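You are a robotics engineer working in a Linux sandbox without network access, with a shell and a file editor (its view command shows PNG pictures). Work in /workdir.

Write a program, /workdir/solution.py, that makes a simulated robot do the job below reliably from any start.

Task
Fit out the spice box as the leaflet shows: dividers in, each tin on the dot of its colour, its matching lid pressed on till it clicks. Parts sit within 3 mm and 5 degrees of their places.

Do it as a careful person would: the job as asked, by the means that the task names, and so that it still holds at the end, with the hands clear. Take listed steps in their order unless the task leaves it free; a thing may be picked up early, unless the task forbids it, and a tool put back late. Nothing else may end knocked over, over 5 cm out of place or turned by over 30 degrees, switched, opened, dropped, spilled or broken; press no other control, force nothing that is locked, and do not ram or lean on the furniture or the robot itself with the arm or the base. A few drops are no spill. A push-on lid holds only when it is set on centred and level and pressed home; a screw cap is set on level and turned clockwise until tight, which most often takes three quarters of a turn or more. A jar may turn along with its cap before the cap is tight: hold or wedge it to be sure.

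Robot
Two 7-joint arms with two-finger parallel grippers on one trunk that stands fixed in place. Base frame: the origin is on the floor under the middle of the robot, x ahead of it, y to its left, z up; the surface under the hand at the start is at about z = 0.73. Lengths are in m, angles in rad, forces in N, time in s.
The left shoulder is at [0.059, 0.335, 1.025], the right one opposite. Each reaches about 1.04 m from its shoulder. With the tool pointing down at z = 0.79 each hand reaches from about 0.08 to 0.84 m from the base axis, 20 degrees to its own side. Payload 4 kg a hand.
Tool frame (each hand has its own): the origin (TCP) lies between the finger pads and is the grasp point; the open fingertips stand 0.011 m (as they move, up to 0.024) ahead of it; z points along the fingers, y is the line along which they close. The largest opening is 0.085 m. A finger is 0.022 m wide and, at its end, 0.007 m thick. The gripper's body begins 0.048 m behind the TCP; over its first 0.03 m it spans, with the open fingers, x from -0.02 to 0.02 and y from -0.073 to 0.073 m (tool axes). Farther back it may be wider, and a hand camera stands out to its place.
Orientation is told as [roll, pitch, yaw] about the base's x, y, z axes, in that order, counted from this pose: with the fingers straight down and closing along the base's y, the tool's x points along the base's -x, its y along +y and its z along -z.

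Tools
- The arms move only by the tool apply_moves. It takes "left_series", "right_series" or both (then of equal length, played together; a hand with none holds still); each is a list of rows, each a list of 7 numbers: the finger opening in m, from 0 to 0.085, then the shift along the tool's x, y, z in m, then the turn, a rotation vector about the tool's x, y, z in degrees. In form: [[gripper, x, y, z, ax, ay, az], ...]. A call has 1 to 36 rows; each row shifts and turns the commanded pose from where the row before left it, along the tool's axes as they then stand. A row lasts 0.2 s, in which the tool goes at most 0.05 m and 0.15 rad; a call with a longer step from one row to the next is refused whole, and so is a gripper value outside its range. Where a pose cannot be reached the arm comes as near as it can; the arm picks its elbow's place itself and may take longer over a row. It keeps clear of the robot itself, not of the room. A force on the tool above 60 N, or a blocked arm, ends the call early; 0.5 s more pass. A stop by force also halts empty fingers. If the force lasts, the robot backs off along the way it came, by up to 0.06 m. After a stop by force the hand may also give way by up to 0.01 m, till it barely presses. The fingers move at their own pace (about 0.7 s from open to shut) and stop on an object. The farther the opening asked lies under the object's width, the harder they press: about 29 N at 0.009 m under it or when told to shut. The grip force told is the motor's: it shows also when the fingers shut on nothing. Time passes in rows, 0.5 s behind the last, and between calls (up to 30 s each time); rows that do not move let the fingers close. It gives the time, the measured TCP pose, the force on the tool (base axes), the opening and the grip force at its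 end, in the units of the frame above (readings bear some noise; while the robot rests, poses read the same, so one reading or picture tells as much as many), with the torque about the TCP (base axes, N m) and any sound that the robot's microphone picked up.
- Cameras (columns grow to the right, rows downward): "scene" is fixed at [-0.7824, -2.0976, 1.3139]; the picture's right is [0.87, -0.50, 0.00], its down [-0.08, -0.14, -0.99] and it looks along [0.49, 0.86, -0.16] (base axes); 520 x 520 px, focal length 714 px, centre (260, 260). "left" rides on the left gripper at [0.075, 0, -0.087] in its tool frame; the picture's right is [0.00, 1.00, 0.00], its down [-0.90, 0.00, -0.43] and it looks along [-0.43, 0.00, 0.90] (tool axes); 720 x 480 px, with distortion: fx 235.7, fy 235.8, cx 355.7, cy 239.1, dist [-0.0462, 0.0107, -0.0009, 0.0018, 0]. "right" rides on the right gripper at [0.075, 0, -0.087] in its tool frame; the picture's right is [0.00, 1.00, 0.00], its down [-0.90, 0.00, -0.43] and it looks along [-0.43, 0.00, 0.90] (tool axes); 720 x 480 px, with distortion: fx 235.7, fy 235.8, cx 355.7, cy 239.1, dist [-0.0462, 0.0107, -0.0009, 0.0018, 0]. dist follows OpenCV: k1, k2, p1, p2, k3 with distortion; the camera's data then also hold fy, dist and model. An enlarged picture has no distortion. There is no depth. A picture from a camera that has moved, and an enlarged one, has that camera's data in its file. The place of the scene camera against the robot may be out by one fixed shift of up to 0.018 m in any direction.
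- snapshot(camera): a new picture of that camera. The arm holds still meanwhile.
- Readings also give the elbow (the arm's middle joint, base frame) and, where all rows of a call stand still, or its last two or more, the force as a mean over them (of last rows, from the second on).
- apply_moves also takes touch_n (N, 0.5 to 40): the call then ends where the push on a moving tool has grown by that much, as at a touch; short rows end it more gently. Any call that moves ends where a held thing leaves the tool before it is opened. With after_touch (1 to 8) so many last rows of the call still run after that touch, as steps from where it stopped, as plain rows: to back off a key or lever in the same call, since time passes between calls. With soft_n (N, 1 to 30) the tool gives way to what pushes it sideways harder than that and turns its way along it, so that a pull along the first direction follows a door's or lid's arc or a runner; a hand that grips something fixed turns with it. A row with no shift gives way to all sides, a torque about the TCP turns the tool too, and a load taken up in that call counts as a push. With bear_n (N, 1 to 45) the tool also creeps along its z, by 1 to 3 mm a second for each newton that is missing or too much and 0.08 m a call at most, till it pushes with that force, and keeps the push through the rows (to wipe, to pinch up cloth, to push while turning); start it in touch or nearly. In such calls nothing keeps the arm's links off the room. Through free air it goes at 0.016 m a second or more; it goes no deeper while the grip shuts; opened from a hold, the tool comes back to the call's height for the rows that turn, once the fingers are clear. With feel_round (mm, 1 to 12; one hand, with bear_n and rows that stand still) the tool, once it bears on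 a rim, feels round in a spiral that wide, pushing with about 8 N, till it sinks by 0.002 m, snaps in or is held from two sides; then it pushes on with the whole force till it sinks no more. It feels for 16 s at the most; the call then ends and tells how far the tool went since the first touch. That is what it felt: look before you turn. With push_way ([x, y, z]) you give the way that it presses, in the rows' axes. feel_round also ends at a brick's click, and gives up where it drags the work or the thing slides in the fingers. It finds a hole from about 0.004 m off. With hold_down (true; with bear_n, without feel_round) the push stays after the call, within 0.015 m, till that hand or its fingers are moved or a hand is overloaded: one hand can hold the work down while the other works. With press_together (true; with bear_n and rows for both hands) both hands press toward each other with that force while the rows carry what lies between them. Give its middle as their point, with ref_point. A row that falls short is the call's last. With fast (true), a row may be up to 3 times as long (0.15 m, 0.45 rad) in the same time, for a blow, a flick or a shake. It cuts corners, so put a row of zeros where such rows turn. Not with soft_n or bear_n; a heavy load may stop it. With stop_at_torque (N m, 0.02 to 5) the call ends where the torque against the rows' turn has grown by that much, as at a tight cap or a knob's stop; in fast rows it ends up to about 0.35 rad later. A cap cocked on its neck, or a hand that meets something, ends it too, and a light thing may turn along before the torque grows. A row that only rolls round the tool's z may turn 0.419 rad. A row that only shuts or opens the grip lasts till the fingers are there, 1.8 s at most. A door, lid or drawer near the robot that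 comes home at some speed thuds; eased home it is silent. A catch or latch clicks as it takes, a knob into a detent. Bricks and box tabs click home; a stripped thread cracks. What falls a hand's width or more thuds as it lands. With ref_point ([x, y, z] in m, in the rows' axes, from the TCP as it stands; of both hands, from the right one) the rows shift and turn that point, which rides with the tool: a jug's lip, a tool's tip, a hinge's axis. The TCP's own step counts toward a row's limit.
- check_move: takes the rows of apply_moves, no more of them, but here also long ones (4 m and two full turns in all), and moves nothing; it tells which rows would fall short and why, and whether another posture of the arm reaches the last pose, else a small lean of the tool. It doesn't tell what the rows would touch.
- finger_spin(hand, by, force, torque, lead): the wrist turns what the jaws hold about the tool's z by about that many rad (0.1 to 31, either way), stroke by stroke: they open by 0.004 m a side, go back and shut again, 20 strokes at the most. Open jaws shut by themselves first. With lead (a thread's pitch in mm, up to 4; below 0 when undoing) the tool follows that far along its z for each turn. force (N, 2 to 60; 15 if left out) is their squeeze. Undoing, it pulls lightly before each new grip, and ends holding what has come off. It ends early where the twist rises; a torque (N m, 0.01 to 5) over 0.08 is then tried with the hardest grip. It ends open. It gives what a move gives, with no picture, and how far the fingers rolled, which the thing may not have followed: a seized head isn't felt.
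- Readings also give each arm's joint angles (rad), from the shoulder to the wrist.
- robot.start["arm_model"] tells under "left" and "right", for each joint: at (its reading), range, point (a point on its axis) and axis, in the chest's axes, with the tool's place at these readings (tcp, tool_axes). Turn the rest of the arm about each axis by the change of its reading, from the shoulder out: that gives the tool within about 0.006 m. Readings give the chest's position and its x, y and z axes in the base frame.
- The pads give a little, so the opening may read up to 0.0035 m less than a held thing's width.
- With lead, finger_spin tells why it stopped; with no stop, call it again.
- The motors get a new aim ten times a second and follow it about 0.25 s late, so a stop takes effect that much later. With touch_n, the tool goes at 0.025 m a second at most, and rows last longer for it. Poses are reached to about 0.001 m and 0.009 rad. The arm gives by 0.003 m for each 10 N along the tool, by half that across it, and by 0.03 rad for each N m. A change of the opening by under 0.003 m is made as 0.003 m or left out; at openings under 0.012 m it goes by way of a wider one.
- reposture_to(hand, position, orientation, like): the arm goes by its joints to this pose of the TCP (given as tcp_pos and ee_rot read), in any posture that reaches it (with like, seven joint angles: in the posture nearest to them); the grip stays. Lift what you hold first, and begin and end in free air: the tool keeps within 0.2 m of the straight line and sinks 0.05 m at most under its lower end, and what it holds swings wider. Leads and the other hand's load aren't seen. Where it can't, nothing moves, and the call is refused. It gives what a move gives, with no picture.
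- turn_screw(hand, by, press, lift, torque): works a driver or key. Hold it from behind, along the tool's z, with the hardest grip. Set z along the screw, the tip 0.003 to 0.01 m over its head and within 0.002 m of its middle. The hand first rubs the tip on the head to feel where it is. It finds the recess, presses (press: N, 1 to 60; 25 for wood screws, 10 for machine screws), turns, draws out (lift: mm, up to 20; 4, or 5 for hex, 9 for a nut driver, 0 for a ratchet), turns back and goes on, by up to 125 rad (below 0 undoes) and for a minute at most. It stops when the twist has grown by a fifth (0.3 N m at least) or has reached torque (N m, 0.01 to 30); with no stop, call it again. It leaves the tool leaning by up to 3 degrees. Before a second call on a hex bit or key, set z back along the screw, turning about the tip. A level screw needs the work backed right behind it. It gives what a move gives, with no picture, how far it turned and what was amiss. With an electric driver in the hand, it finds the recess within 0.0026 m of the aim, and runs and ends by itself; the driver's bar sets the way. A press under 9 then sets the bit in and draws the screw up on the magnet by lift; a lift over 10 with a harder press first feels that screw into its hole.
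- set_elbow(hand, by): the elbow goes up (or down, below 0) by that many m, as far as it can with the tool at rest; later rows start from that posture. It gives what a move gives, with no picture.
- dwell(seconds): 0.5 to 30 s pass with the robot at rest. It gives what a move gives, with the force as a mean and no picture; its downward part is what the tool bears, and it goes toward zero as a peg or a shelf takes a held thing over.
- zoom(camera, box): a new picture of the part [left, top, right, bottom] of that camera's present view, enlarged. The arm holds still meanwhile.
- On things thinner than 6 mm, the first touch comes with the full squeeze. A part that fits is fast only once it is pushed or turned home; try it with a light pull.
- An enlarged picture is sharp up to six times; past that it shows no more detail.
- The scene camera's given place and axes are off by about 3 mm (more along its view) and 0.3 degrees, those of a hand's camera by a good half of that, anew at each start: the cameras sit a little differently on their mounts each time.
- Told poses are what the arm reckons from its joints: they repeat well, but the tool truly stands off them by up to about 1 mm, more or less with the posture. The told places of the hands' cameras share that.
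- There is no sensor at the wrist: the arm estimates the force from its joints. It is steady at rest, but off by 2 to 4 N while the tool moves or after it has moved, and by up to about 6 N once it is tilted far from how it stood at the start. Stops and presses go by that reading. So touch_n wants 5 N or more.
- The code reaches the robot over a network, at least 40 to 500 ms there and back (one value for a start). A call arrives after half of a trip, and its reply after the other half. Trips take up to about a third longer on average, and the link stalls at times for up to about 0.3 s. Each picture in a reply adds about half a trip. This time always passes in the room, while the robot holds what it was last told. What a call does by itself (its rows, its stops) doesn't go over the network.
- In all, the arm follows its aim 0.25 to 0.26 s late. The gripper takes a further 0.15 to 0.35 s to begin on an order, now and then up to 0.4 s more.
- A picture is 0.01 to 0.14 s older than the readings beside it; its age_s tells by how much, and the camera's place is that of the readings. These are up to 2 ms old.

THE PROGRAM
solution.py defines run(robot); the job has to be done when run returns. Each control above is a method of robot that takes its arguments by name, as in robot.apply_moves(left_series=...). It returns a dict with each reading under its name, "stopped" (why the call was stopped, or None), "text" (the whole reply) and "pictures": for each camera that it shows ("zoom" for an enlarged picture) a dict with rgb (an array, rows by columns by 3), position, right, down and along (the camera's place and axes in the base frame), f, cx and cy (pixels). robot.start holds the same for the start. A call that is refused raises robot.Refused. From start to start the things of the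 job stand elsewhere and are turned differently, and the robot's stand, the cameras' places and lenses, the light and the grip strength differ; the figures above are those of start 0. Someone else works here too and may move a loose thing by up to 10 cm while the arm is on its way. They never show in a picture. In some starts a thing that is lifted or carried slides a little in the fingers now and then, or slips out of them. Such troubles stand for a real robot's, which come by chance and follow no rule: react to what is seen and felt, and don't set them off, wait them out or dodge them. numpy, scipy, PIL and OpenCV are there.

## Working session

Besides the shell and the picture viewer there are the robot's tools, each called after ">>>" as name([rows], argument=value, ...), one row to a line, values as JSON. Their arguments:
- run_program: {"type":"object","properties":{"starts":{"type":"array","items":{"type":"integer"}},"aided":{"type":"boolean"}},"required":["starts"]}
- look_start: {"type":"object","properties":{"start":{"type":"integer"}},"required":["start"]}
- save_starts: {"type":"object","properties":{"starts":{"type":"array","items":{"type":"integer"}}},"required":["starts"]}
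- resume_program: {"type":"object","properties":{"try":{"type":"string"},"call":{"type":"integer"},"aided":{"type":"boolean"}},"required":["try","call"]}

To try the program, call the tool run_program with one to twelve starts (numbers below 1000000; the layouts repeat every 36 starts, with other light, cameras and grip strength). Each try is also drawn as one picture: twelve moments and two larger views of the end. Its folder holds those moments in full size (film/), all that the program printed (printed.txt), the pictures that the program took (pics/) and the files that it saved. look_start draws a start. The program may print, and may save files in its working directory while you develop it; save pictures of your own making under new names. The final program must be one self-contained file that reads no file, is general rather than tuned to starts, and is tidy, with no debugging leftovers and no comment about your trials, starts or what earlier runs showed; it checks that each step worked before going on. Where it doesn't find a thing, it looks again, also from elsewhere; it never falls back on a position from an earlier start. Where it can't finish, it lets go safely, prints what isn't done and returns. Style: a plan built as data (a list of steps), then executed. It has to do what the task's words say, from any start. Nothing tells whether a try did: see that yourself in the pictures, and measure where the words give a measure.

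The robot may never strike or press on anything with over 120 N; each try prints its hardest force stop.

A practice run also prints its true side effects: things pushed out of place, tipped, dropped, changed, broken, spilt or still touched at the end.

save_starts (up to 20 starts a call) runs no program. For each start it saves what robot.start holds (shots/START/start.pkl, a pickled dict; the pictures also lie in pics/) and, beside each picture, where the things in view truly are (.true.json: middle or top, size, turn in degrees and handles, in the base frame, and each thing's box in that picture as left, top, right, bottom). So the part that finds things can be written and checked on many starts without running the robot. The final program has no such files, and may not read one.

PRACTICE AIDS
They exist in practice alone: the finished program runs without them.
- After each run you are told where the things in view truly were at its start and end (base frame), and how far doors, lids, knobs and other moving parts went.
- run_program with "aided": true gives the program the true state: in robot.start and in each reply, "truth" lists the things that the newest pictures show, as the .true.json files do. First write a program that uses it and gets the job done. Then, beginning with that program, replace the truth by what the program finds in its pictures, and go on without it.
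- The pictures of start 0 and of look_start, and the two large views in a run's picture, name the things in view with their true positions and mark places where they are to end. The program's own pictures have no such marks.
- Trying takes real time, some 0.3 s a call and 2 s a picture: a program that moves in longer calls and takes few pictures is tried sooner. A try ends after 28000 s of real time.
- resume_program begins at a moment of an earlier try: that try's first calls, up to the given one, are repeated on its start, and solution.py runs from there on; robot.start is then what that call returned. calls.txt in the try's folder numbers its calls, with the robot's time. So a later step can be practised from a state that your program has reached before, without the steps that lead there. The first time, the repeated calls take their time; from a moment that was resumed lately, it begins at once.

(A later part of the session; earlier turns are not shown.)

```bash
cd /workdir && ls && wc -l src/*.py dbg.py && cat src/p6_job.py
```

```text
__pycache__
build.sh
dbg.py
dev.py
lib0.py
lib1.py
ls.sh
misp.py
mont.py
mount1.pkl
pics
rf.py
runs
shots
slides.py
sol.py
solution.py
src
src_v1
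start0
summ.py
t1.py
t10.py
t11.py
t12.py
t13.py
t14.py
t15.py
t2.py
t3.py
t4.py
t5.py
t6.py
t7.py
t8.py
t9.py
view
x1.py
x2.py
x3.py
xlib.py
  272 src/p1_geometry.py
  229 src/p2_vision.py
  226 src/p3_scene.py
  174 src/p4_arm.py
  161 src/p5_plan.py
  398 src/p6_job.py
   91 dbg.py
 1551 total
# ---------------------------------------------------------------- the job

REST = {"left": Pose([0.40, 0.48, 1.02], tool_axes(-150 * DEG)), "right": Pose([0.30, -0.42, 1.08], tool_axes(-90 * DEG))}
SURVEY_Z = 0.945
SURVEYS = [[(x, y, -90 * DEG) for row, y in enumerate((0.74, 0.52, 0.30, 0.08, -0.14))
            for x in (0.40, 0.58, 0.76)[::(-1) ** row]],
           [(x, y, -180 * DEG) for row, y in enumerate((-0.06, 0.14, 0.34, 0.54, 0.74))
            for x in (0.68, 0.52, 0.36)[::(-1) ** row]]]
MEETING = np.array([0.47, 0.04, 0.90])              # where the left hand passes a divider to the right
HANDS_APART = 58 * MM
SEATED = 3.5 * MM                                   # a part that stops higher than this above its place is caught
WELL_PLACED = 1.7 * MM
PRESS_LIMIT = 40
TRIES = 10


@dataclass
class Load:
    """A part in a hand.  Marks are its edges that the camera saw just after the grip, in the tool's frame."""
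    hand: Hand
    thing: Thing
    width: float
    held: Pose
    marks: Edges = None
    ready: bool = False                             # it sits in the fingers as is needed to fit it

    def gripped(self):
        return abs(self.hand.opening - self.width + MM) < 3 * MM

    def body(self, margin=0.0):
        body = self.thing.body
        return Block(self.hand.pose @ self.held, body.half + margin, body.round)

    def foot(self):
        """The two ends of its underside, in the tool's frame."""
        return self.held(SIZES[self.thing.kind] / 2 * [[1, 0, -1], [-1, 0, -1]])


def squared(held, kind):
    """The pose of a part in the tool's frame, once the pads have centred it and set it square to them."""
    if kind in ROUND:
        across = held.R.T @ [0, 1, 0]
        held = held @ Pose(R=turn(yaw=math.atan2(-across[0], across[1])))
    axis = held.R[:, np.argmax(np.abs(held.R[1]))]
    twist = Rotation.from_rotvec(np.cross(axis, [0, np.sign(axis[1]), 0])).as_matrix()
    return Pose(held.p * [1, 0, 1], twist @ held.R)


class Job:
    def __init__(self, robot):
        self.hand, self.helper = Hand(robot, "left"), Hand(robot, "right")
        self.table, self.load = Table(), None
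        self.calibrated, self.lost, self.clicked = False, True, set()

    # ------------------------------------------------------------ looking

    def look(self, points=None):
        view = self.hand.look(points)
        view.load = self.load and self.load.body()
        return view

    def look_from(self, pose, points=None):
        self.hand.move(*self.hand.way_to(pose), rest=2)
        return self.look(points)

    def look_at_box(self, spin, height):
        box = self.table.box
        eye = np.r_[box.pose.p[:2], TABLE_Z + height]
        return self.look_from(self.hand.leaning_out(eye - tool_axes(spin) @ CAMERA_IN_TOOL.p, spin), box.body.corners())

    def survey(self):
        """Looks the table over, and again from elsewhere if something isn't found."""
        table, views = self.table, []
        if not self.load:
            self.hand.grip = FULL_OPENING
        for stops in SURVEYS:
            views += [self.look_from(self.hand.leaning_out(np.array([x, y, SURVEY_Z]), spin)) for x, y, spin in stops]
            self.hand.optics.table = table_tint(views)
            box = find_box(views, table.box)
            if not box:
                continue
            table.box = box
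            self.calibrated = self.calibrated or calibrate(
                [self.look_at_box(spin * DEG, height) for spin, height in
                 ((-90, 0.21), (-180, 0.29), (-270, 0.21), (-225, 0.25))], box)
            self.lost = not self.calibrated
            if self.calibrated and table.find(views, self.load and self.load.thing):
                return
        if self.lost:
            raise Lost("the box is nowhere in sight")

    def locate(self, thing, without=(), shift=8 * MM, view=None):
        """Finds a thing again where it is thought to be, in this view or in a new, enlarged one."""
        view = view or self.look(Block(thing.pose, thing.body.half + shift, thing.body.round).corners())
        span = level_span(thing.pose, shift, shift, 0 if thing.kind in ROUND else shift / SIZES[thing.kind][0])
        found = fit([view], SHAPES[thing.kind], thing.pose, span, self.table.things(without), passes=3)
        if not found.sure():
            raise Lost(f"the {thing} is not where it was")
        thing.pose = found.pose
        return view

    def locate_fitted(self, step, view=None):
        """Finds the box, and a part in it; a lid and its tin go together."""
        table = self.table
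        view = self.locate(table.box, view=view)
        thing = table.part(step)
        self.locate(thing, [step], 5 * MM, view)
        table.fitted[step] = table.box.pose.inverse() @ thing.pose
        if step.kind == "lid":
            table.fitted[step.tin].p[:2] = table.fitted[step].p[:2]

    # ------------------------------------------------------------ taking and holding

    @staticmethod
    def first_within_reach(hand, grasps):
        return next((grasp for grasp in grasps[:8] if hand.can_follow(*hand.way_to(above(grasp.tool)), grasp.tool)), None)

    def grip(self, thing, without):
        """Brings the fingers down round a part, sees that it is still there, and closes them."""
        hand = self.hand
        grasp = self.first_within_reach(hand, self.table.grasps(hand, thing, without))
        if not grasp:
            raise Lost(f"there is no room to grip the {thing}")
        hand.grip = grasp.opening
        hand.move(*hand.way_to(above(grasp.tool)), rest=2)
        planned = thing.pose.inverse() @ grasp.tool
        self.locate(thing, without)
        tool = thing.pose @ planned
        hand.settle(tool.shifted(0.055 * UP), hand_outline(hand.grip)[:20], MM)
        if hand.lower(tool.p[2], step=5 * MM) > 2 * MM or abs(hand.opening - hand.grip) > 3 * MM:
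            raise Setback(f"the fingers met something on their way down to the {thing}")
        self.locate(thing, without, 3 * MM)
        hand.set_grip(grasp.width - 12 * MM)
        load = Load(hand, thing, grasp.width, squared(hand.pose.inverse() @ thing.pose, thing.kind))
        if not load.gripped():
            hand.set_grip(grasp.opening)
            raise Lost(f"the fingers did not close on the {thing}")
        return load

    def take(self, thing):
        """Grips a loose part and lifts it."""
        self.load = load = self.grip(thing, [thing])
        self.table.loose.remove(thing)
        if not lies_flat(thing):
            view, edges = self.hand.look(load.body(5 * MM).corners()), SHAPES[thing.kind]
            shown = fit([view], edges, view.tool @ load.held, (1.5 * MM, MM, MM, 0, 0.4 * DEG, 0))
            for each in shown.profiles:
                telling = np.abs(each.shifts(shown.pose.shifted(MM * UP))) > 0.35 * MM
                load.marks = each.edges[telling & (each.hits() > 0.9)].moved(view.tool.inverse() @ shown.pose)
            load.ready = shown.sure()
        self.hand.lift(15 * MM, step=5 * MM)
        self.hand.lift(HOVER - 15 * MM)

    def check_load(self):
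        """Sees that the part still sits in the fingers as it did, and gives the view."""
        load = self.load
        if not load.gripped():
            raise Lost(f"the {load.thing} has slipped out of the fingers")
        view = self.hand.look(load.body(5 * MM).corners())
        hits = Profiles(view, load.marks, view.tool, MM).hits() if len(load.marks.tags) > 2 else [1]
        DEBUG.append(("marks", np.zeros(3), len(hits), np.mean(hits)))
        if np.mean(hits) < 0.5:
            load.ready = False
            raise Setback(f"the {load.thing} has slid in the fingers")
        return view

    def hand_over(self):
        """Passes a divider that was taken lying flat to the right hand, which takes it by its faces."""
        hand, helper, load = self.hand, self.helper, self.load
        along = load.held.inverse().p[0]
        _, width, height = SIZES[load.thing.kind]
        grip = [along - math.copysign(HANDS_APART, along), 0, height / 2 - GRIP_DEPTH[load.thing.kind] + fingertip(width)]
        for yaw, way, spin in itertools.product(np.array([0, 25, -25, 45, -45]) * DEG, (0, math.pi), (0, math.pi)):
            pose = Pose(MEETING, turn(45 * DEG, 0, yaw) @ turn(yaw=way))
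            giving, held = pose @ load.held.inverse(), Pose(grip, tool_axes(spin)).inverse()
            taking = pose @ held.inverse()
            if (giving.R[2, 2] < 0 and hand.reaches(giving) and helper.reaches(taking, drawn_back(taking))
                    and hand.can_follow(*hand.way_to(giving))
                    and helper.can_follow(*helper.way_to(drawn_back(taking)))):
                break
        else:
            raise Setback(f"the hands cannot meet to stand up the {load.thing}")
        hand.move(*hand.way_to(giving), rest=2)
        taking = hand.pose @ load.held @ held.inverse()
        helper.grip = width + 22 * MM
        helper.move(*helper.way_to(drawn_back(taking)), rest=2)
        helper.move(taking, step=5 * MM, touch_n=8)
        helper.set_grip(0)
        taken = Load(helper, load.thing, width, held)
        if not taken.gripped():
            raise Setback(f"the right hand did not close on the {load.thing}")
        self.load = taken
        hand.set_grip(load.width + 2 * RELEASE)
        hand.move(drawn_back(hand.goal), step=0.02)
        self.rest(hand)

    # ------------------------------------------------------------ putting down

    def placing(self, load, target):
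        """The best of the tool's poses that put the load at this pose, or at one like it."""
        hand = load.hand
        grasps = [Grasp(0.3 * abs(hand.stance(tool)[3] - hand.stance(hand.goal)[3]), tool, load.width, load.width + RELEASE)
                  for tool in (pose @ load.held.inverse() for pose in alike_poses(load.thing.kind, target))]
        grasp = self.first_within_reach(hand, self.table.ranked(hand, grasps, ()))
        return grasp and grasp.tool

    def let_go(self, load):
        load.hand.set_grip(load.width + RELEASE)
        self.load = None
        load.hand.lift(0.025, step=8 * MM)
        load.hand.lift(HOVER - 0.025, rest=1)

    def rest(self, hand):
        rest = REST[hand.side]
        if np.linalg.norm(hand.goal.p - rest.p) > MM:
            hand.move(Pose([*hand.goal.p[:2], max(hand.goal.p[2], 0.97)], hand.goal.R))
            hand.move(*hand.way_to(rest))

    def park(self):
        """Stands the load on a free place of the table, where the left hand can take it afresh."""
        load, hand = self.load, self.load.hand
        for place in self.table.free_places(load.thing, hand.goal.p)[:600]:
            tool = self.hand.reaches(Pose(place.p + 0.13 * UP, tool_axes(math.pi))) and self.placing(load, place)
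            if tool:
                break
        else:
            raise Setback(f"there is no free place for the {load.thing}")
        hand.move(*hand.way_to(above(tool)), tool.shifted(0.07 * UP), rest=1)
        if hand.lower(tool.p[2] - 5 * MM, step=3 * MM) > 0.03 or not load.gripped():
            raise Lost(f"the {load.thing} could not be set down")
        load.thing.pose = tool @ load.held
        self.table.loose.append(load.thing)
        self.let_go(load)
        self.rest(self.helper)

    def target(self, step):
        """Where the part must go: a lid on its tin, the rest at their places in the box."""
        table = self.table
        home = step.home
        if step.kind == "lid":
            home.p = np.r_[table.fitted[step.tin].p[:2], home.p[2] + LID_SNAP]
        return nearest_alike(step.kind, table.box.pose @ home, self.load.body().pose)

    def set_in(self, step):
        """Sets the load into its place and lets it go."""
        hand, load, table = self.hand, self.load, self.table
        tool = self.placing(load, self.target(step))
        if not tool:
            load.ready = False
            raise Setback(f"the {step} needs another grip")
        hand.move(*hand.way_to(above(tool)), rest=2)
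        if step.kind == "lid":
            self.locate_fitted(step.tin)
        else:
            self.locate(table.box)
        gap = (10 * MM if step.kind == "lid" else SIZES["long"][2]) + 3 * MM
        hand.move((self.target(step) @ load.held.inverse()).shifted((gap + SETTLING + 3 * MM) * UP), rest=2)
        view = self.check_load()
        if step.kind in DIVIDERS:
            edges = SHAPES[step.kind]
            shown = fit([view], edges[edges.tags != "notch"], load.body().pose, (1.5 * MM, MM, MM, 0, 0, 0.4 * DEG))
            offset = load.body().pose.inverse() @ shown.pose
            load.held = load.held @ Pose(offset.p * [1, 1, 0], offset.R)
            view.load = load.body()
            self.locate(table.box, shift=2 * MM, view=view)
        target = self.target(step)
        tool = target @ load.held.inverse()
        hand.settle(tool.shifted(gap * UP), load.foot(), 0.45 * MM)
        for radius in (0, 2 * MM, 4 * MM):
            if radius:
                hand.wiggle(radius)
            if hand.lower(tool.p[2] - 4 * MM, step=2.5 * MM) < 4 * MM + SEATED and load.gripped():
                table.fitted[step] = table.box.pose.inverse() @ target
                return self.let_go(load)
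        load.ready = False
        raise Setback(f"the {step} does not go into its place")

    def press(self, step):
        """Presses on the middle of a lid with the shut fingertips until it clicks."""
        hand, table = self.hand, self.table
        tip, top = np.array([[0, 0, fingertip(0)]]), table.part(step).pose([0, 0, SIZES["lid"][2] / 2])
        touching = Pose(top + fingertip(0) * UP, tool_axes(tool_angles(hand.goal)[0]))
        hand.grip = 0.0
        hand.move(touching.shifted(0.05 * UP), rest=3)
        hand.settle(touching.shifted(4 * MM * UP), tip, 1.2 * MM)
        free_force = hand.force[2]
        hand.lower(touching.p[2] - 4 * MM, step=2 * MM, touch=5)
        start, spot = hand.goal, hand.pose(tip[0])
        inward = -turn(yaw=hand.bearing(top))[:, 0]
        for _ in range(14):
            if "snap" in hand.sounds or hand.force[2] - free_force > PRESS_LIMIT:
                break
            drift = (hand.pose(tip[0]) - spot) * [1, 1, 0]
            hand.move(hand.goal.shifted(3.5 * MM * (0.14 * inward - UP) - drift), rest=2)
        if "snap" in hand.sounds:
            self.clicked.add(step)
            table.fitted[step].p[2] = step.home.p[2]
        hand.move(start, start.shifted(3 * MM * UP), step=4 * MM)
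        hand.grip = FULL_OPENING / 2
        hand.move(start.shifted(0.085 * UP), rest=1)
        if step not in self.clicked:
            table.loose.append(table.part(step))
            del table.fitted[step]
            raise Setback(f"the {step} did not click")

    def shift(self, step):
        """Moves a tin, or a tin by its lid, onto the middle of its dot."""
        hand, table = self.hand, self.table
        load = self.grip(table.part(step), [step, step.tin])
        tool = hand.pose.shifted(((table.box.pose @ step.home).p - load.body().pose.p) * [1, 1, 0])
        try:
            hand.lift(SETTLING + 3 * MM, step=4 * MM)
            hand.settle(tool.shifted(3 * MM * UP), load.foot(), 0.4 * MM)
            hand.lower(tool.p[2] - 3 * MM, step=2 * MM, touch=5)
        finally:
            self.let_go(load)
        table.fitted[step].p[:2] = step.spot

    # ------------------------------------------------------------ the steps

    def fetch(self, step):
        """Gets the part for a step into the left hand, upright and held in a known way."""
        for _ in range(4):
            load = self.load
            if load and load.ready:
                return
            if load and load.hand is self.hand and lies_flat(load.thing):
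                self.hand_over()
            if self.load:
                self.park()
            parts = [thing for thing in self.table.loose if (thing.kind, thing.colour) == (step.kind, step.colour)]
            if not parts:
                raise Lost(f"the {step} is nowhere in sight")
            self.take(min(parts, key=lambda part: lies_flat(part) + np.linalg.norm(part.pose.p - self.hand.pose.p)))
        raise Setback(f"the {step} does not sit well in the fingers")

    def check(self, step):
        """Looks at a fitted part, and sets a tin right that is off its dot."""
        hand, table = self.hand, self.table
        for _ in range(4):
            if np.linalg.norm((hand.pose.p - table.part(step).pose.p)[:2]) > 0.04:
                hand.move(Pose([*table.part(step).pose.p[:2], 0.92], tool_axes(-135 * DEG)), rest=2)
            self.locate_fitted(step)
            if step.kind in DIVIDERS or np.linalg.norm(table.fitted[step].p[:2] - step.spot) < WELL_PLACED:
                return
            self.shift(step)
        raise Setback(f"the {step} does not stay on its dot")

    def fit_part(self, step):
        if step not in self.table.fitted:
            self.fetch(step)
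            self.hand.sounds = ""
            self.set_in(step)
        if step.kind == "lid" and step not in self.clicked:
            self.press(step)
        self.check(step)

    def back_off(self):
        """Gets both hands into free air, and forgets a load that is no longer gripped."""
        if self.load and not self.load.gripped():
            self.load, self.lost = None, True
        for hand in (self.helper, self.hand):
            hand.goal = hand.pose
            if hand is self.helper and not (self.load and self.load.hand is hand):
                hand.grip = max(hand.grip, 0.03)
                hand.play(rest=3)
                hand.play(drawn_back(hand.goal), step=0.02) if hand.pose.p[2] < 1.0 else None
                self.rest(hand)
            elif hand.pose.p[2] < TABLE_Z + 0.18:
                hand.play(hand.goal.shifted(0.03 * UP), step=8 * MM)
                hand.play(Pose([*hand.goal.p[:2], TABLE_Z + 0.19], hand.goal.R))

    def carry_out(self, action, step):
        for attempt in range(TRIES):
            try:
                if attempt:
                    self.back_off()
                if self.lost:
                    self.survey()
                action(step)
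                return True
            except Setback as setback:
                print(f"{step}: {setback}")
                self.lost |= isinstance(setback, Lost)
        return False

    def run(self):
        self.rest(self.helper)
        agenda = [(self.fit_part, step) for step in PLAN] + [(self.check, step) for step in PLAN if step.kind == "lid"]
        for number, (action, step) in enumerate(agenda):
            if not self.carry_out(action, step):
                print("Not done:", ", ".join(map(str, PLAN[number:] or [step])))
                break
        self.rest(self.hand)


def run(robot):
    Job(robot).run()
```

```bash
cd /workdir && cat src/p4_arm.py src/p5_plan.py dbg.py
```

```text
# ---------------------------------------------------------------- the arms

SETTLING = 7 * MM


class Setback(Exception):
    """A move or a check did not go as it should."""


class Lost(Setback):
    """A setback after which it is no longer known where things are."""


def tool_axes(spin, roll=0.0, pitch=0.0):
    """The tool pointing down, leaning by a roll and a pitch, then turned about the vertical."""
    return turn(roll, pitch, spin) @ TOOL_DOWN


def tool_angles(pose):
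    """Spin, roll and pitch."""
    return np.roll(Rotation.from_matrix(pose.R @ TOOL_DOWN).as_euler("xyz"), 1)


def leans(pose):
    return pose.R[2, 2] > -math.cos(4 * DEG)


class Hand:
    """One arm with its gripper and camera.  goal is the pose it was last told, pose the one it reads."""

    def __init__(self, robot, side):
        self.robot, self.side = robot, side
        self.mirror = 1 if side == "left" else -1
        self.shoulder = SHOULDER * [1, self.mirror, 1]
        self.camera = robot.snapshot(camera=side)["pictures"][side]
        self.optics, self.offset, self.sounds = Optics(), np.zeros(3), ""
        self.take_in(robot.start)
        self.goal, self.grip = self.pose, FULL_OPENING

    def take_in(self, reply):
        position, angles, self.opening, force, joints = (
            reply[f"{self.side}_{name}"] for name in ("tcp_pos", "ee_rot", "gripper_width", "wrist_force", "joint angles"))
        self.pose = Pose(position + self.offset, turn(*angles) @ TOOL_DOWN)
        self.force, self.wrist_angle = np.array(force), self.mirror * joints[6]
        self.sounds += " ".join(line for line in reply["text"].splitlines() if line.startswith("heard"))

    def bearing(self, point):
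        return math.atan2(*(point - self.shoulder)[1::-1])

    def stretch(self, pose):
        return np.linalg.norm(pose([0, 0, -WRIST_TO_TCP]) - self.shoulder)

    def wrist_turn(self, pose):
        """About how far the last joint is turned at this pose."""
        return wrap(self.bearing(pose([0, 0, -WRIST_TO_TCP])) - math.pi - (pose @ Pose(R=TOOL_DOWN)).yaw)

    def reaches(self, *poses):
        return all(WRIST_RANGE[0] < self.stretch(pose) < WRIST_RANGE[1] and abs(self.wrist_turn(pose)) < WRIST_TURN
                   for pose in poses)

    def stance(self, pose, wrist_angle=0.0):
        """Position, spin, roll and pitch, with the spin counted so that the last joint is nearest to this angle."""
        spin, roll, pitch = tool_angles(pose)
        middle = self.bearing(pose([0, 0, -WRIST_TO_TCP])) - math.pi - wrist_angle
        return np.r_[pose.p, middle + wrap(spin - middle), roll, pitch]

    def leaning_out(self, point, spin):
        """The tool at this point, leaning out from the shoulder as much as its reach needs."""
        sideways = turn(yaw=self.bearing(point))[:, 1]
        for lean in np.arange(0, 60 * DEG, 2 * DEG):
            pose = Pose(point, Rotation.from_rotvec(-lean * sideways).as_matrix() @ tool_axes(spin))
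            if self.stretch(pose) < WRIST_RANGE[1] - 0.01:
                break
        return pose

    def way_to(self, target):
        """A leaning tool does its turning well within reach."""
        def drawn_in(pose):
            out = (pose.p - self.shoulder) * [1, 1, 0]
            return pose.shifted(out * min(0, 0.45 / np.linalg.norm(out) - 1))

        turning = abs(self.stance(target)[3] - self.stance(self.goal, self.wrist_angle)[3]) > 30 * DEG
        return [drawn_in(self.goal), drawn_in(target), target] if turning and (leans(self.goal) or leans(target)) else [target]

    def rows(self, targets, step, turn_step=TURN_STEP):
        """Rows that lead from the goal through the targets."""
        rows, at, start = [], self.goal, self.stance(self.goal, self.wrist_angle)
        for end in map(self.stance, targets):
            change = end - start
            count = math.ceil(max(np.linalg.norm(change[:3]) / step, np.linalg.norm(change[3:]) / turn_step, 1))
            for stance in np.linspace(start, end, count + 1)[1:]:
                pose = Pose(stance[:3], tool_axes(*stance[3:]))
                row, at = at.inverse() @ pose, pose
                rows.append([self.grip, *row.p.tolist(), *Rotation.from_matrix(row.R).as_rotvec(degrees=True).tolist()])
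            start = end
        return rows

    def can_follow(self, *targets):
        reply = self.robot.check_move(**{f"{self.side}_series": self.rows(targets, 0.2, 0.5)})
        return "fall short" not in reply["text"]

    def play(self, *targets, step=0.045, rest=0, **guards):
        """Goes through the targets and rests for some rows; tells why it ended early, if it did."""
        rows = self.rows(targets, step) + [[self.grip, 0, 0, 0, 0, 0, 0]] * rest
        for first in range(0, len(rows), 36):
            try:
                reply = self.robot.apply_moves(**{f"{self.side}_series": rows[first:first + 36]}, **guards)
                why = reply["stopped"] or ("a pose was out of reach" if "out of reach" in reply["text"] else None)
                self.take_in(reply)
            except self.robot.Refused as refusal:
                why = str(refusal)
            if why:
                self.goal = self.pose
                return why
        self.goal = targets[-1] if targets else self.goal
        return None

    def move(self, *targets, **how):
        why = self.play(*targets, **how)
        if why:
            raise Setback(why)

    def lift(self, rise, **how):
        self.move(self.goal.shifted(rise * UP), **how)

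    def lower(self, height, step, touch=6):
        """Goes straight down to a height, but no farther than to a touch; tells how far above it that leaves it."""
        self.play(self.goal.shifted((height - self.pose.p[2]) * UP), step=step, touch_n=touch)
        return self.pose.p[2] - height

    def settle(self, target, points, tolerance):
        """Works off the joints' friction until these points of the tool stand over their places at the target.

        It starts SETTLING above the target and sinks step by step, so the joints end up as they go when lowering.
        """
        middle = points.mean(0)
        self.move(target.shifted(SETTLING * UP), rest=1)
        for height in np.linspace(SETTLING, 0, 8)[1:]:
            if np.linalg.norm((target(points) - self.pose(points))[:, :2], axis=1).max() < tolerance:
                return
            twist = Rotation.from_matrix(target.R @ self.pose.R.T).as_rotvec()
            axes = Rotation.from_rotvec(0.7 * twist).as_matrix() @ self.goal.R
            place = self.goal(middle) + 0.7 * (target(middle) - self.pose(middle))
            place[2] = target(middle)[2] + height
            self.move(Pose(place - axes @ middle, axes), rest=1)

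    def wiggle(self, radius):
        """Circles once about where it stands, bearing down a little."""
        middle = self.goal.shifted(-MM * UP)
        for point in ring(radius, 0, count=6).points:
            self.move(middle.shifted(point), rest=1)
        self.move(middle, rest=1)

        self.grip = float(np.clip(opening, 0, FULL_OPENING))
        self.move(rest=3)

    def look(self, points=None):
        """A picture of the whole view, or an enlarged one of the part of it that holds these points."""
        if points is None:
            picture = self.robot.snapshot(camera=self.side)["pictures"][self.side]
        else:
            full = np.array(self.camera["rgb"].shape[1::-1])
            lens = Lens(self.camera, self.pose @ CAMERA_IN_TOOL, self.opening, self.optics)
            pixels = np.clip(lens.project(points)[0], 0, full)
            middle = (pixels.max(0) + pixels.min(0)) / 2
            half = np.clip(np.max((pixels.max(0) - middle + 20) / full), 0.1, 0.5) * full
            middle = np.clip(middle, half, full - half)
            box = np.rint([*(middle - half), *(middle + half)]).astype(int).tolist()
            picture = self.robot.zoom(camera=self.side, box=box)["pictures"]["zoom"]
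        view = View(picture, self.opening, self.optics)
        self.offset = self.offset + view.tool.p - self.pose.p
        self.pose = view.tool
        return view
# ---------------------------------------------------------------- the plan

@dataclass(frozen=True)
class Step:
    """A part, and where it goes in the frame of the box."""
    kind: str
    colour: str
    spot: tuple
    yaw: float = 0.0

    def __str__(self):
        return str(Thing(self.kind, Pose(), self.colour))

    @property
    def tin(self):
        return Step("tin", self.colour, self.spot)

    @property
    def home(self):
        height = SIZES[self.kind][2]
        top = SIZES["tin"][2] + LID_ABOVE_TIN if self.kind == "lid" else height
        return Pose([*self.spot, BOX_FLOOR + top - height / 2], turn(yaw=self.yaw))


PLAN = [Step("long", "", (0, 0)),
        *(Step("short", "", (slot * CELL_PITCH, 0), math.pi / 2) for slot in (-1, 0, 1)),
        *(Step("tin", colour, tuple(dot)) for colour, dot in DOTS.items()),
        *(Step("lid", colour, tuple(dot)) for colour, dot in DOTS.items())]

HOVER = 0.10                                        # the hand travels and looks from this far over its grasps
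GRIP_DEPTH = {"long": 17 * MM, "short": 17 * MM, "tin": 20 * MM, "lid": 11.5 * MM}
# Where along a part the hand may grip, the best first: that puts a divider's end right under the camera.
GRIP_ALONG = {"long": np.array([29, -29, 87, -87]) * MM, "short": np.array([-22, 22, -42, 42]) * MM,
              "tin": [0], "lid": [0]}
GRIP_ALONG_FLAT = {"long": np.array([29, -29, 44, -44, 14, -14, 72, -72, 87, -87]) * MM,
                   "short": np.array([30, -30, 38, -38, 46, -46]) * MM}
RELEASE = 8 * MM
PITCHES = np.array([0, 6, -6, 12, -12, 18, -18, 24, -24, 30, -30, 36, -36, 42, -42]) * DEG
ROLLS = np.array([0, 3, -3, 6, -6, 9, -9, 12, -12, 16, -16]) * DEG


def above(pose):
    return pose.shifted(HOVER * UP)


def drawn_back(tool):
    return tool @ Pose([0, 0, -0.06])


def lies_flat(thing):
    return thing.kind in DIVIDERS and thing.pose.tilt > 45 * DEG


def alike_poses(kind, pose):
    """The poses in which a part is the same as in this one."""
    return [Pose(pose.p, turn(yaw=yaw) @ pose.R) for yaw in np.arange(0, 360, 15 if kind in ROUND else 180) * DEG]


def nearest_alike(kind, pose, like):
    return min(alike_poses(kind, pose), key=lambda alike: abs(wrap(alike.yaw - like.yaw)))


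@dataclass
class Grasp:
    cost: float
    tool: Pose
    width: float
    opening: float


class Table:
    """What stands where: the box with the parts fitted into it, the loose parts, and the rest."""

    def __init__(self):
        self.box, self.rack, self.clutter = None, None, None
        self.loose, self.fitted = [], {}

    def part(self, step):
        return Thing(step.kind, self.box.pose @ self.fitted[step], step.colour)

    def things(self, without=()):
        inside = [self.part(step) for step in self.fitted if step not in without]
        return [thing for thing in [self.box, self.rack, *inside, *self.loose] if thing and thing not in without]

    def missing(self, kind, load=None):
        """The colours of the parts of this kind that are neither in the box nor in the hand."""
        colours = [step.colour for step in PLAN if step.kind == kind and step not in self.fitted]
        if load and load.kind == kind:
            colours.remove(load.colour)
        return colours

    def find(self, views, load):
        """Finds the loose parts afresh; tells whether all are there."""
        self.loose = []
        self.rack = next((Thing("rack", pose) for pose in find_block(views, "rack")), None)
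        for kind in ("lid", "tin"):
            self.loose += find_round(views, kind, self.missing(kind, load), self.things())
        for kind in DIVIDERS:
            self.loose += find_dividers(views, kind, len(self.missing(kind, load)), self.things())
        self.clutter = Clutter(views, self.things())
        return len(self.loose) + len(self.fitted) + bool(load) == len(PLAN)

    def crowding(self, points, blocks, roomy=7 * MM):
        """A cost for coming near other things; there is no going through the known ones."""
        gap = min([block.gap(points).min() for block in blocks] + [roomy])
        if gap < 0.8 * MM:
            return math.inf
        return (3 * (roomy - gap) + max(0, roomy + 6 * MM - self.clutter.gap(points).min())) / MM

    def blocks_near(self, point, without=()):
        return [block for thing in self.things(without) for block in thing.blocks() if block.gap(point) < 0.2]

    def ranked(self, hand, grasps, without):
        """The grasps that the hand can reach and has room for, the best first."""
        grasps = [grasp for grasp in grasps if hand.reaches(grasp.tool, above(grasp.tool))]
        blocks = self.blocks_near(grasps[0].tool.p, without) if grasps else []
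        for grasp in grasps:
            grasp.cost += self.crowding(grasp.tool(hand_outline(grasp.opening)), blocks)
            grasp.cost += 0.6 * hand.wrist_turn(grasp.tool) ** 2
        return sorted((grasp for grasp in grasps if grasp.cost < math.inf), key=lambda grasp: grasp.cost)

    def grasp_at(self, thing, spin, along, roll, pitch):
        """The tool's pose with the pads on the top of a part, and the fingertips clear of what it rests in."""
        half = np.abs(turn(yaw=-thing.pose.yaw) @ thing.pose.R).round() @ SIZES[thing.kind] / 2
        depth, axes = min(GRIP_DEPTH[thing.kind], 2 * half[2]), tool_axes(spin, roll, pitch)
        middle = thing.pose.p + turn(yaw=spin) @ [-along, 0, half[2] - depth / 2]
        tool = Pose(middle + axes[:, 2] * (depth / 2 - fingertip(2 * half[1])), axes)
        floor = max([TABLE_Z] + [thing.pose.p[2] + thing.body.half[2] for thing in (self.box, self.rack)
                                 if thing and thing.body.gap([*middle[:2], thing.pose.p[2]]) < -5 * MM])
        lowest = tool(hand_outline(2 * half[1]))[:, 2].min()
        return tool.shifted(max(0, floor + 1.8 * MM - lowest) * UP), 2 * half[1]

    def grasps(self, hand, thing, without):
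        alongs, rank_cost = (GRIP_ALONG_FLAT[thing.kind], 2) if lies_flat(thing) else (GRIP_ALONG[thing.kind], 25)
        grasps = []
        for pose, (rank, along) in itertools.product(alike_poses(thing.kind, thing.pose), enumerate(alongs)):
            leans_tried = itertools.product([0] if thing.kind in ROUND else ROLLS, PITCHES)
            for roll, pitch in sorted(leans_tried, key=lambda lean: 2 * abs(lean[0]) + abs(lean[1])):
                tool, width = self.grasp_at(thing, pose.yaw, along, roll, pitch)
                if hand.reaches(tool, above(tool)):
                    cost = (2 * abs(roll) + abs(pitch)) / DEG + rank_cost * rank
                    grasps += [Grasp(cost + extra, tool, width, width + gap) for gap, extra in ((16 * MM, 0), (7 * MM, 12))]
                    break
        return self.ranked(hand, grasps, without)

    def free_places(self, thing, near):
        """Poses on the bare table, standing upright with room all round, the best first."""
        points = grid(PARKING_AREA, 0.02, TABLE_Z + SIZES[thing.kind][2] / 2).reshape(-1, 3)
        reach = SIZES[thing.kind][0] / 2 - SIZES[thing.kind][1] / 2
        blocks, places = [block for other in self.things([thing]) for block in other.blocks()], []
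        for yaw in np.arange(0, math.pi, math.pi if thing.kind in ROUND else math.pi / 8):
            spine = points[:, None] + np.linspace(-reach, reach, 13)[:, None] * turn(yaw=yaw)[:, 0]
            spine[..., 2] = TABLE_Z + 4 * MM
            gaps = np.min([block.gap(spine) for block in blocks] + [self.box.body.gap(spine), self.clutter.gap(spine)], axis=(0, 2))
            gaps -= SIZES[thing.kind][1] / 2
            costs = 8 * np.maximum(0.05 - gaps, 0) + 0.5 * np.linalg.norm(points - near, axis=1)
            places += [(cost, Pose(point, turn(yaw=yaw))) for cost, point, gap in zip(costs, points, gaps) if gap > 0.02]
        return [pose for _, pose in sorted(places, key=lambda place: place[0])]


PARKING_AREA = (0.32, 0.66, -0.10, 0.78)
# ---- development log
import pickle, time, sys
np.set_printoptions(precision=2, suppress=True, linewidth=200)
LOG=open('log.txt','w'); CALLS=[0]; CLOCK=[0]; PICS=[0]
def log(*a): print(f'[{CALLS[0]} {CLOCK[0]:.0f}s]',*a,file=LOG,flush=True)
class Spy:
    def __init__(s,r): s.r=r; s.start=r.start; s.Refused=r.Refused
    def __getattr__(s,n):
        f=getattr(s.r,n)
        def call(**k):
            d=f(**k); CALLS[0]+=1; CLOCK[0]=d.get('clock',CLOCK[0]); PICS[0]+=len(d.get('pictures') or {})
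            news=[l for l in d['text'].split('\n') if not l.startswith(('left_','right_','chest','clock')) and 'joints allow' not in l and 'every row' not in l and 'changed by as much' not in l and 'touch' not in l]
            if news and n not in('zoom','snapshot'): log('   NEWS',n,str(news)[:260])
            if d.get('truth') and d.get('pictures'): spy_truth(d)
            return d
        return call
JOB=[None]; SEEN={}; TRUTH=[]
def spy_truth(d):
    j=JOB[0]; T=d['truth']; T=T if isinstance(T,list) else sum(T.values(),[])
    TRUTH.append((PICS[0]-1,T))
    held=None
    if j and j.load:
        P=j.load.body().pose; c=[t for t in T if j.load.thing.kind in t['name']]
        if c:
            held=min(c,key=lambda t:np.linalg.norm(t['centre']-P.p))
            if np.linalg.norm(held['centre']-P.p)>.045: held=None
            else: log(f'      TRUE held {held["name"]} off(tool) {j.hand.pose.R.T@(held["centre"]-P.p)*1000} tilt {held["tilt"]}/{P.tilt/DEG:.1f} yaw {held["yaw"]}/{P.yaw/DEG:.1f}')
    for t in T:
        if 'divider' in t['name']: continue
        o=SEEN.get(t['name']); SEEN[t['name']]=None if t is held else t
        if o and t is not held and (np.linalg.norm(np.subtract(o['centre'],t['centre']))>.0016 or o['tilt']!=t['tilt']): log(f'      TRUE MOVED {t["name"]} {o["centre"]}->{t["centre"]} tilt {t["tilt"]} yaw {o["yaw"]}->{t["yaw"]}')
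def pp(P): return f'{P.p*1000} rpy{Rotation.from_matrix(P.R).as_euler("xyz",degrees=True)}'
def wrapm(cls,name,before=None,after=None):
    f=getattr(cls,name)
    def g(self,*a,**k):
        st=before(self,*a,**k) if before else None
        try: r=f(self,*a,**k)
        except Setback as e:
            if name in('fit_part','survey','back_off') or (name=='check' and sys._getframe(1).f_code.co_name=='carry_out'): log('SETBACK',type(e).__name__,e)
            raise
        if after: after(self,r,st,*a,**k)
        return r
    setattr(cls,name,g)
_fit=fit
def fit(views,edges,pose,span,others=(),passes=2):
    r=_fit(views,edges,pose,span,others,passes)
    who=sys._getframe(1).f_code.co_name
    if len(views)==1 and not who.startswith('find'):
        e=pose.inverse()@r.pose; kind=[k for k,v in SHAPES.items() if v is edges][0]
        log(f'   fit {who} {kind} pic{PICS[0]-1} d={e.p*1000} r={Rotation.from_matrix(e.R).as_rotvec(degrees=True)} sup={r.support():.2f} top={r.support("top"):.2f} end={r.support("end"):.2f} n={sum(len(p.pixels) for p in r.profiles)}')
        FITS.append(dict(pic=PICS[0]-1,who=who,kind=kind,pose=(pose.p,pose.R),out=(r.pose.p,r.pose.R),span=span,opening=views[0].opening,others=[(t.kind,t.pose.p,t.pose.R,t.colour) for t in others],
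            load=views[0].load and (views[0].load.pose.p,views[0].load.pose.R,views[0].load.half,views[0].load.round),mount=(views[0].optics.mount.p,views[0].optics.mount.R),table=views[0].optics.table))
    return r
FITS=[]
def _found(s,r,st,views,load):
    log('found',r,len(s.loose),'box',pp(s.box.pose),'mount',pp(views[0].optics.mount),'table',views[0].optics.table)
    log('   ',' '.join(f'{t.colour[:3]}{t.kind[0]}{"F" if t.pose.tilt>.7 else ""}({t.pose.p[0]*1000:.0f},{t.pose.p[1]*1000:.0f})' for t in s.loose))
    for d in DEBUG: print('      cand',d[0],np.round(d[1]*1000),np.hstack(d[2:]),file=LOG)
    DEBUG.clear()
wrapm(Table,'find',after=_found)
wrapm(Job,'survey',before=lambda s:log('survey from pic',PICS[0]))
wrapm(Job,'fit_part',before=lambda s,step:log('==',step))
_fw=Job.first_within_reach
def _fw2(h,g):
    r=_fw(h,g)
    if g: log('   choice',h.side,len(g),r and f'cost {r.cost:.1f} at {r.tool.p*1000} ang {tool_angles(r.tool)/DEG} open {r.opening*1000:.0f}')
    return r
Job.first_within_reach=staticmethod(_fw2)
wrapm(Job,'locate_fitted',after=lambda s,r,st,step,*a:sys._getframe(2).f_code.co_name=='check' and log(f'   MISPLACED {step} {np.linalg.norm((s.table.fitted[step].p-step.home.p)[:2])*1000:.2f}',(s.table.fitted[step].p-step.home.p)*1000))
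wrapm(Job,'park',before=lambda s:log('   park',s.load.thing))
wrapm(Job,'hand_over',before=lambda s:log('   hand_over',s.load.thing))
wrapm(Job,'shift',before=lambda s,step:log('   shift',step))
wrapm(Job,'check'); wrapm(Job,'back_off')
wrapm(Hand,'wiggle',before=lambda s,r:log('   wiggle',r))
_cl=Job.check_load
def _cl2(s):
    try: return _cl(s)
    finally:
        for d in DEBUG: log('   marks',d[2],f'{d[3]:.2f}','pic',PICS[0]-1)
        DEBUG.clear()
Job.check_load=_cl2
wrapm(Hand,'lower',after=lambda s,r,st,h,**k:log(f'   lower to {h*1000:.0f} left={r*1000:.1f} went={(st[2]-s.pose.p[2])*1000:.1f} drift={(s.pose.p-st)[:2]*1000} F={s.force} w={s.opening*1000:.1f}/{s.grip*1000:.1f}'),before=lambda s,*a,**k:s.pose.p.copy())
wrapm(Hand,'settle',before=lambda s,*a:CALLS[0],after=lambda s,r,st,t,pts,tol:log(f'   settle n={CALLS[0]-st} err={np.linalg.norm((t(pts)-s.pose(pts))[:,:2],axis=1).max()*1000:.2f} dz={(s.pose.p-t.p)[2]*1000:.1f}'))
wrapm(Hand,'set_grip',after=lambda s,r,st,o:log(f'   grip {o*1000:.0f} -> {s.opening*1000:.1f}'))
def _mv(s,r,st,*a,**k):
    if sys._getframe(2).f_code.co_name=='press' and k.get('rest')==2: log('      press tip',s.pose([0,0,fingertip(0)])*1000,'F',s.force)
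wrapm(Hand,'move',after=_mv)
def run(robot):
    t0=time.time()
    try: JOB[0]=Job(Spy(robot)); JOB[0].run()
    finally: log('end; real',round(time.time()-t0),'pics',PICS[0]); pickle.dump(FITS,open('fits.pkl','wb')); pickle.dump(TRUTH,open('truth.pkl','wb'))
```

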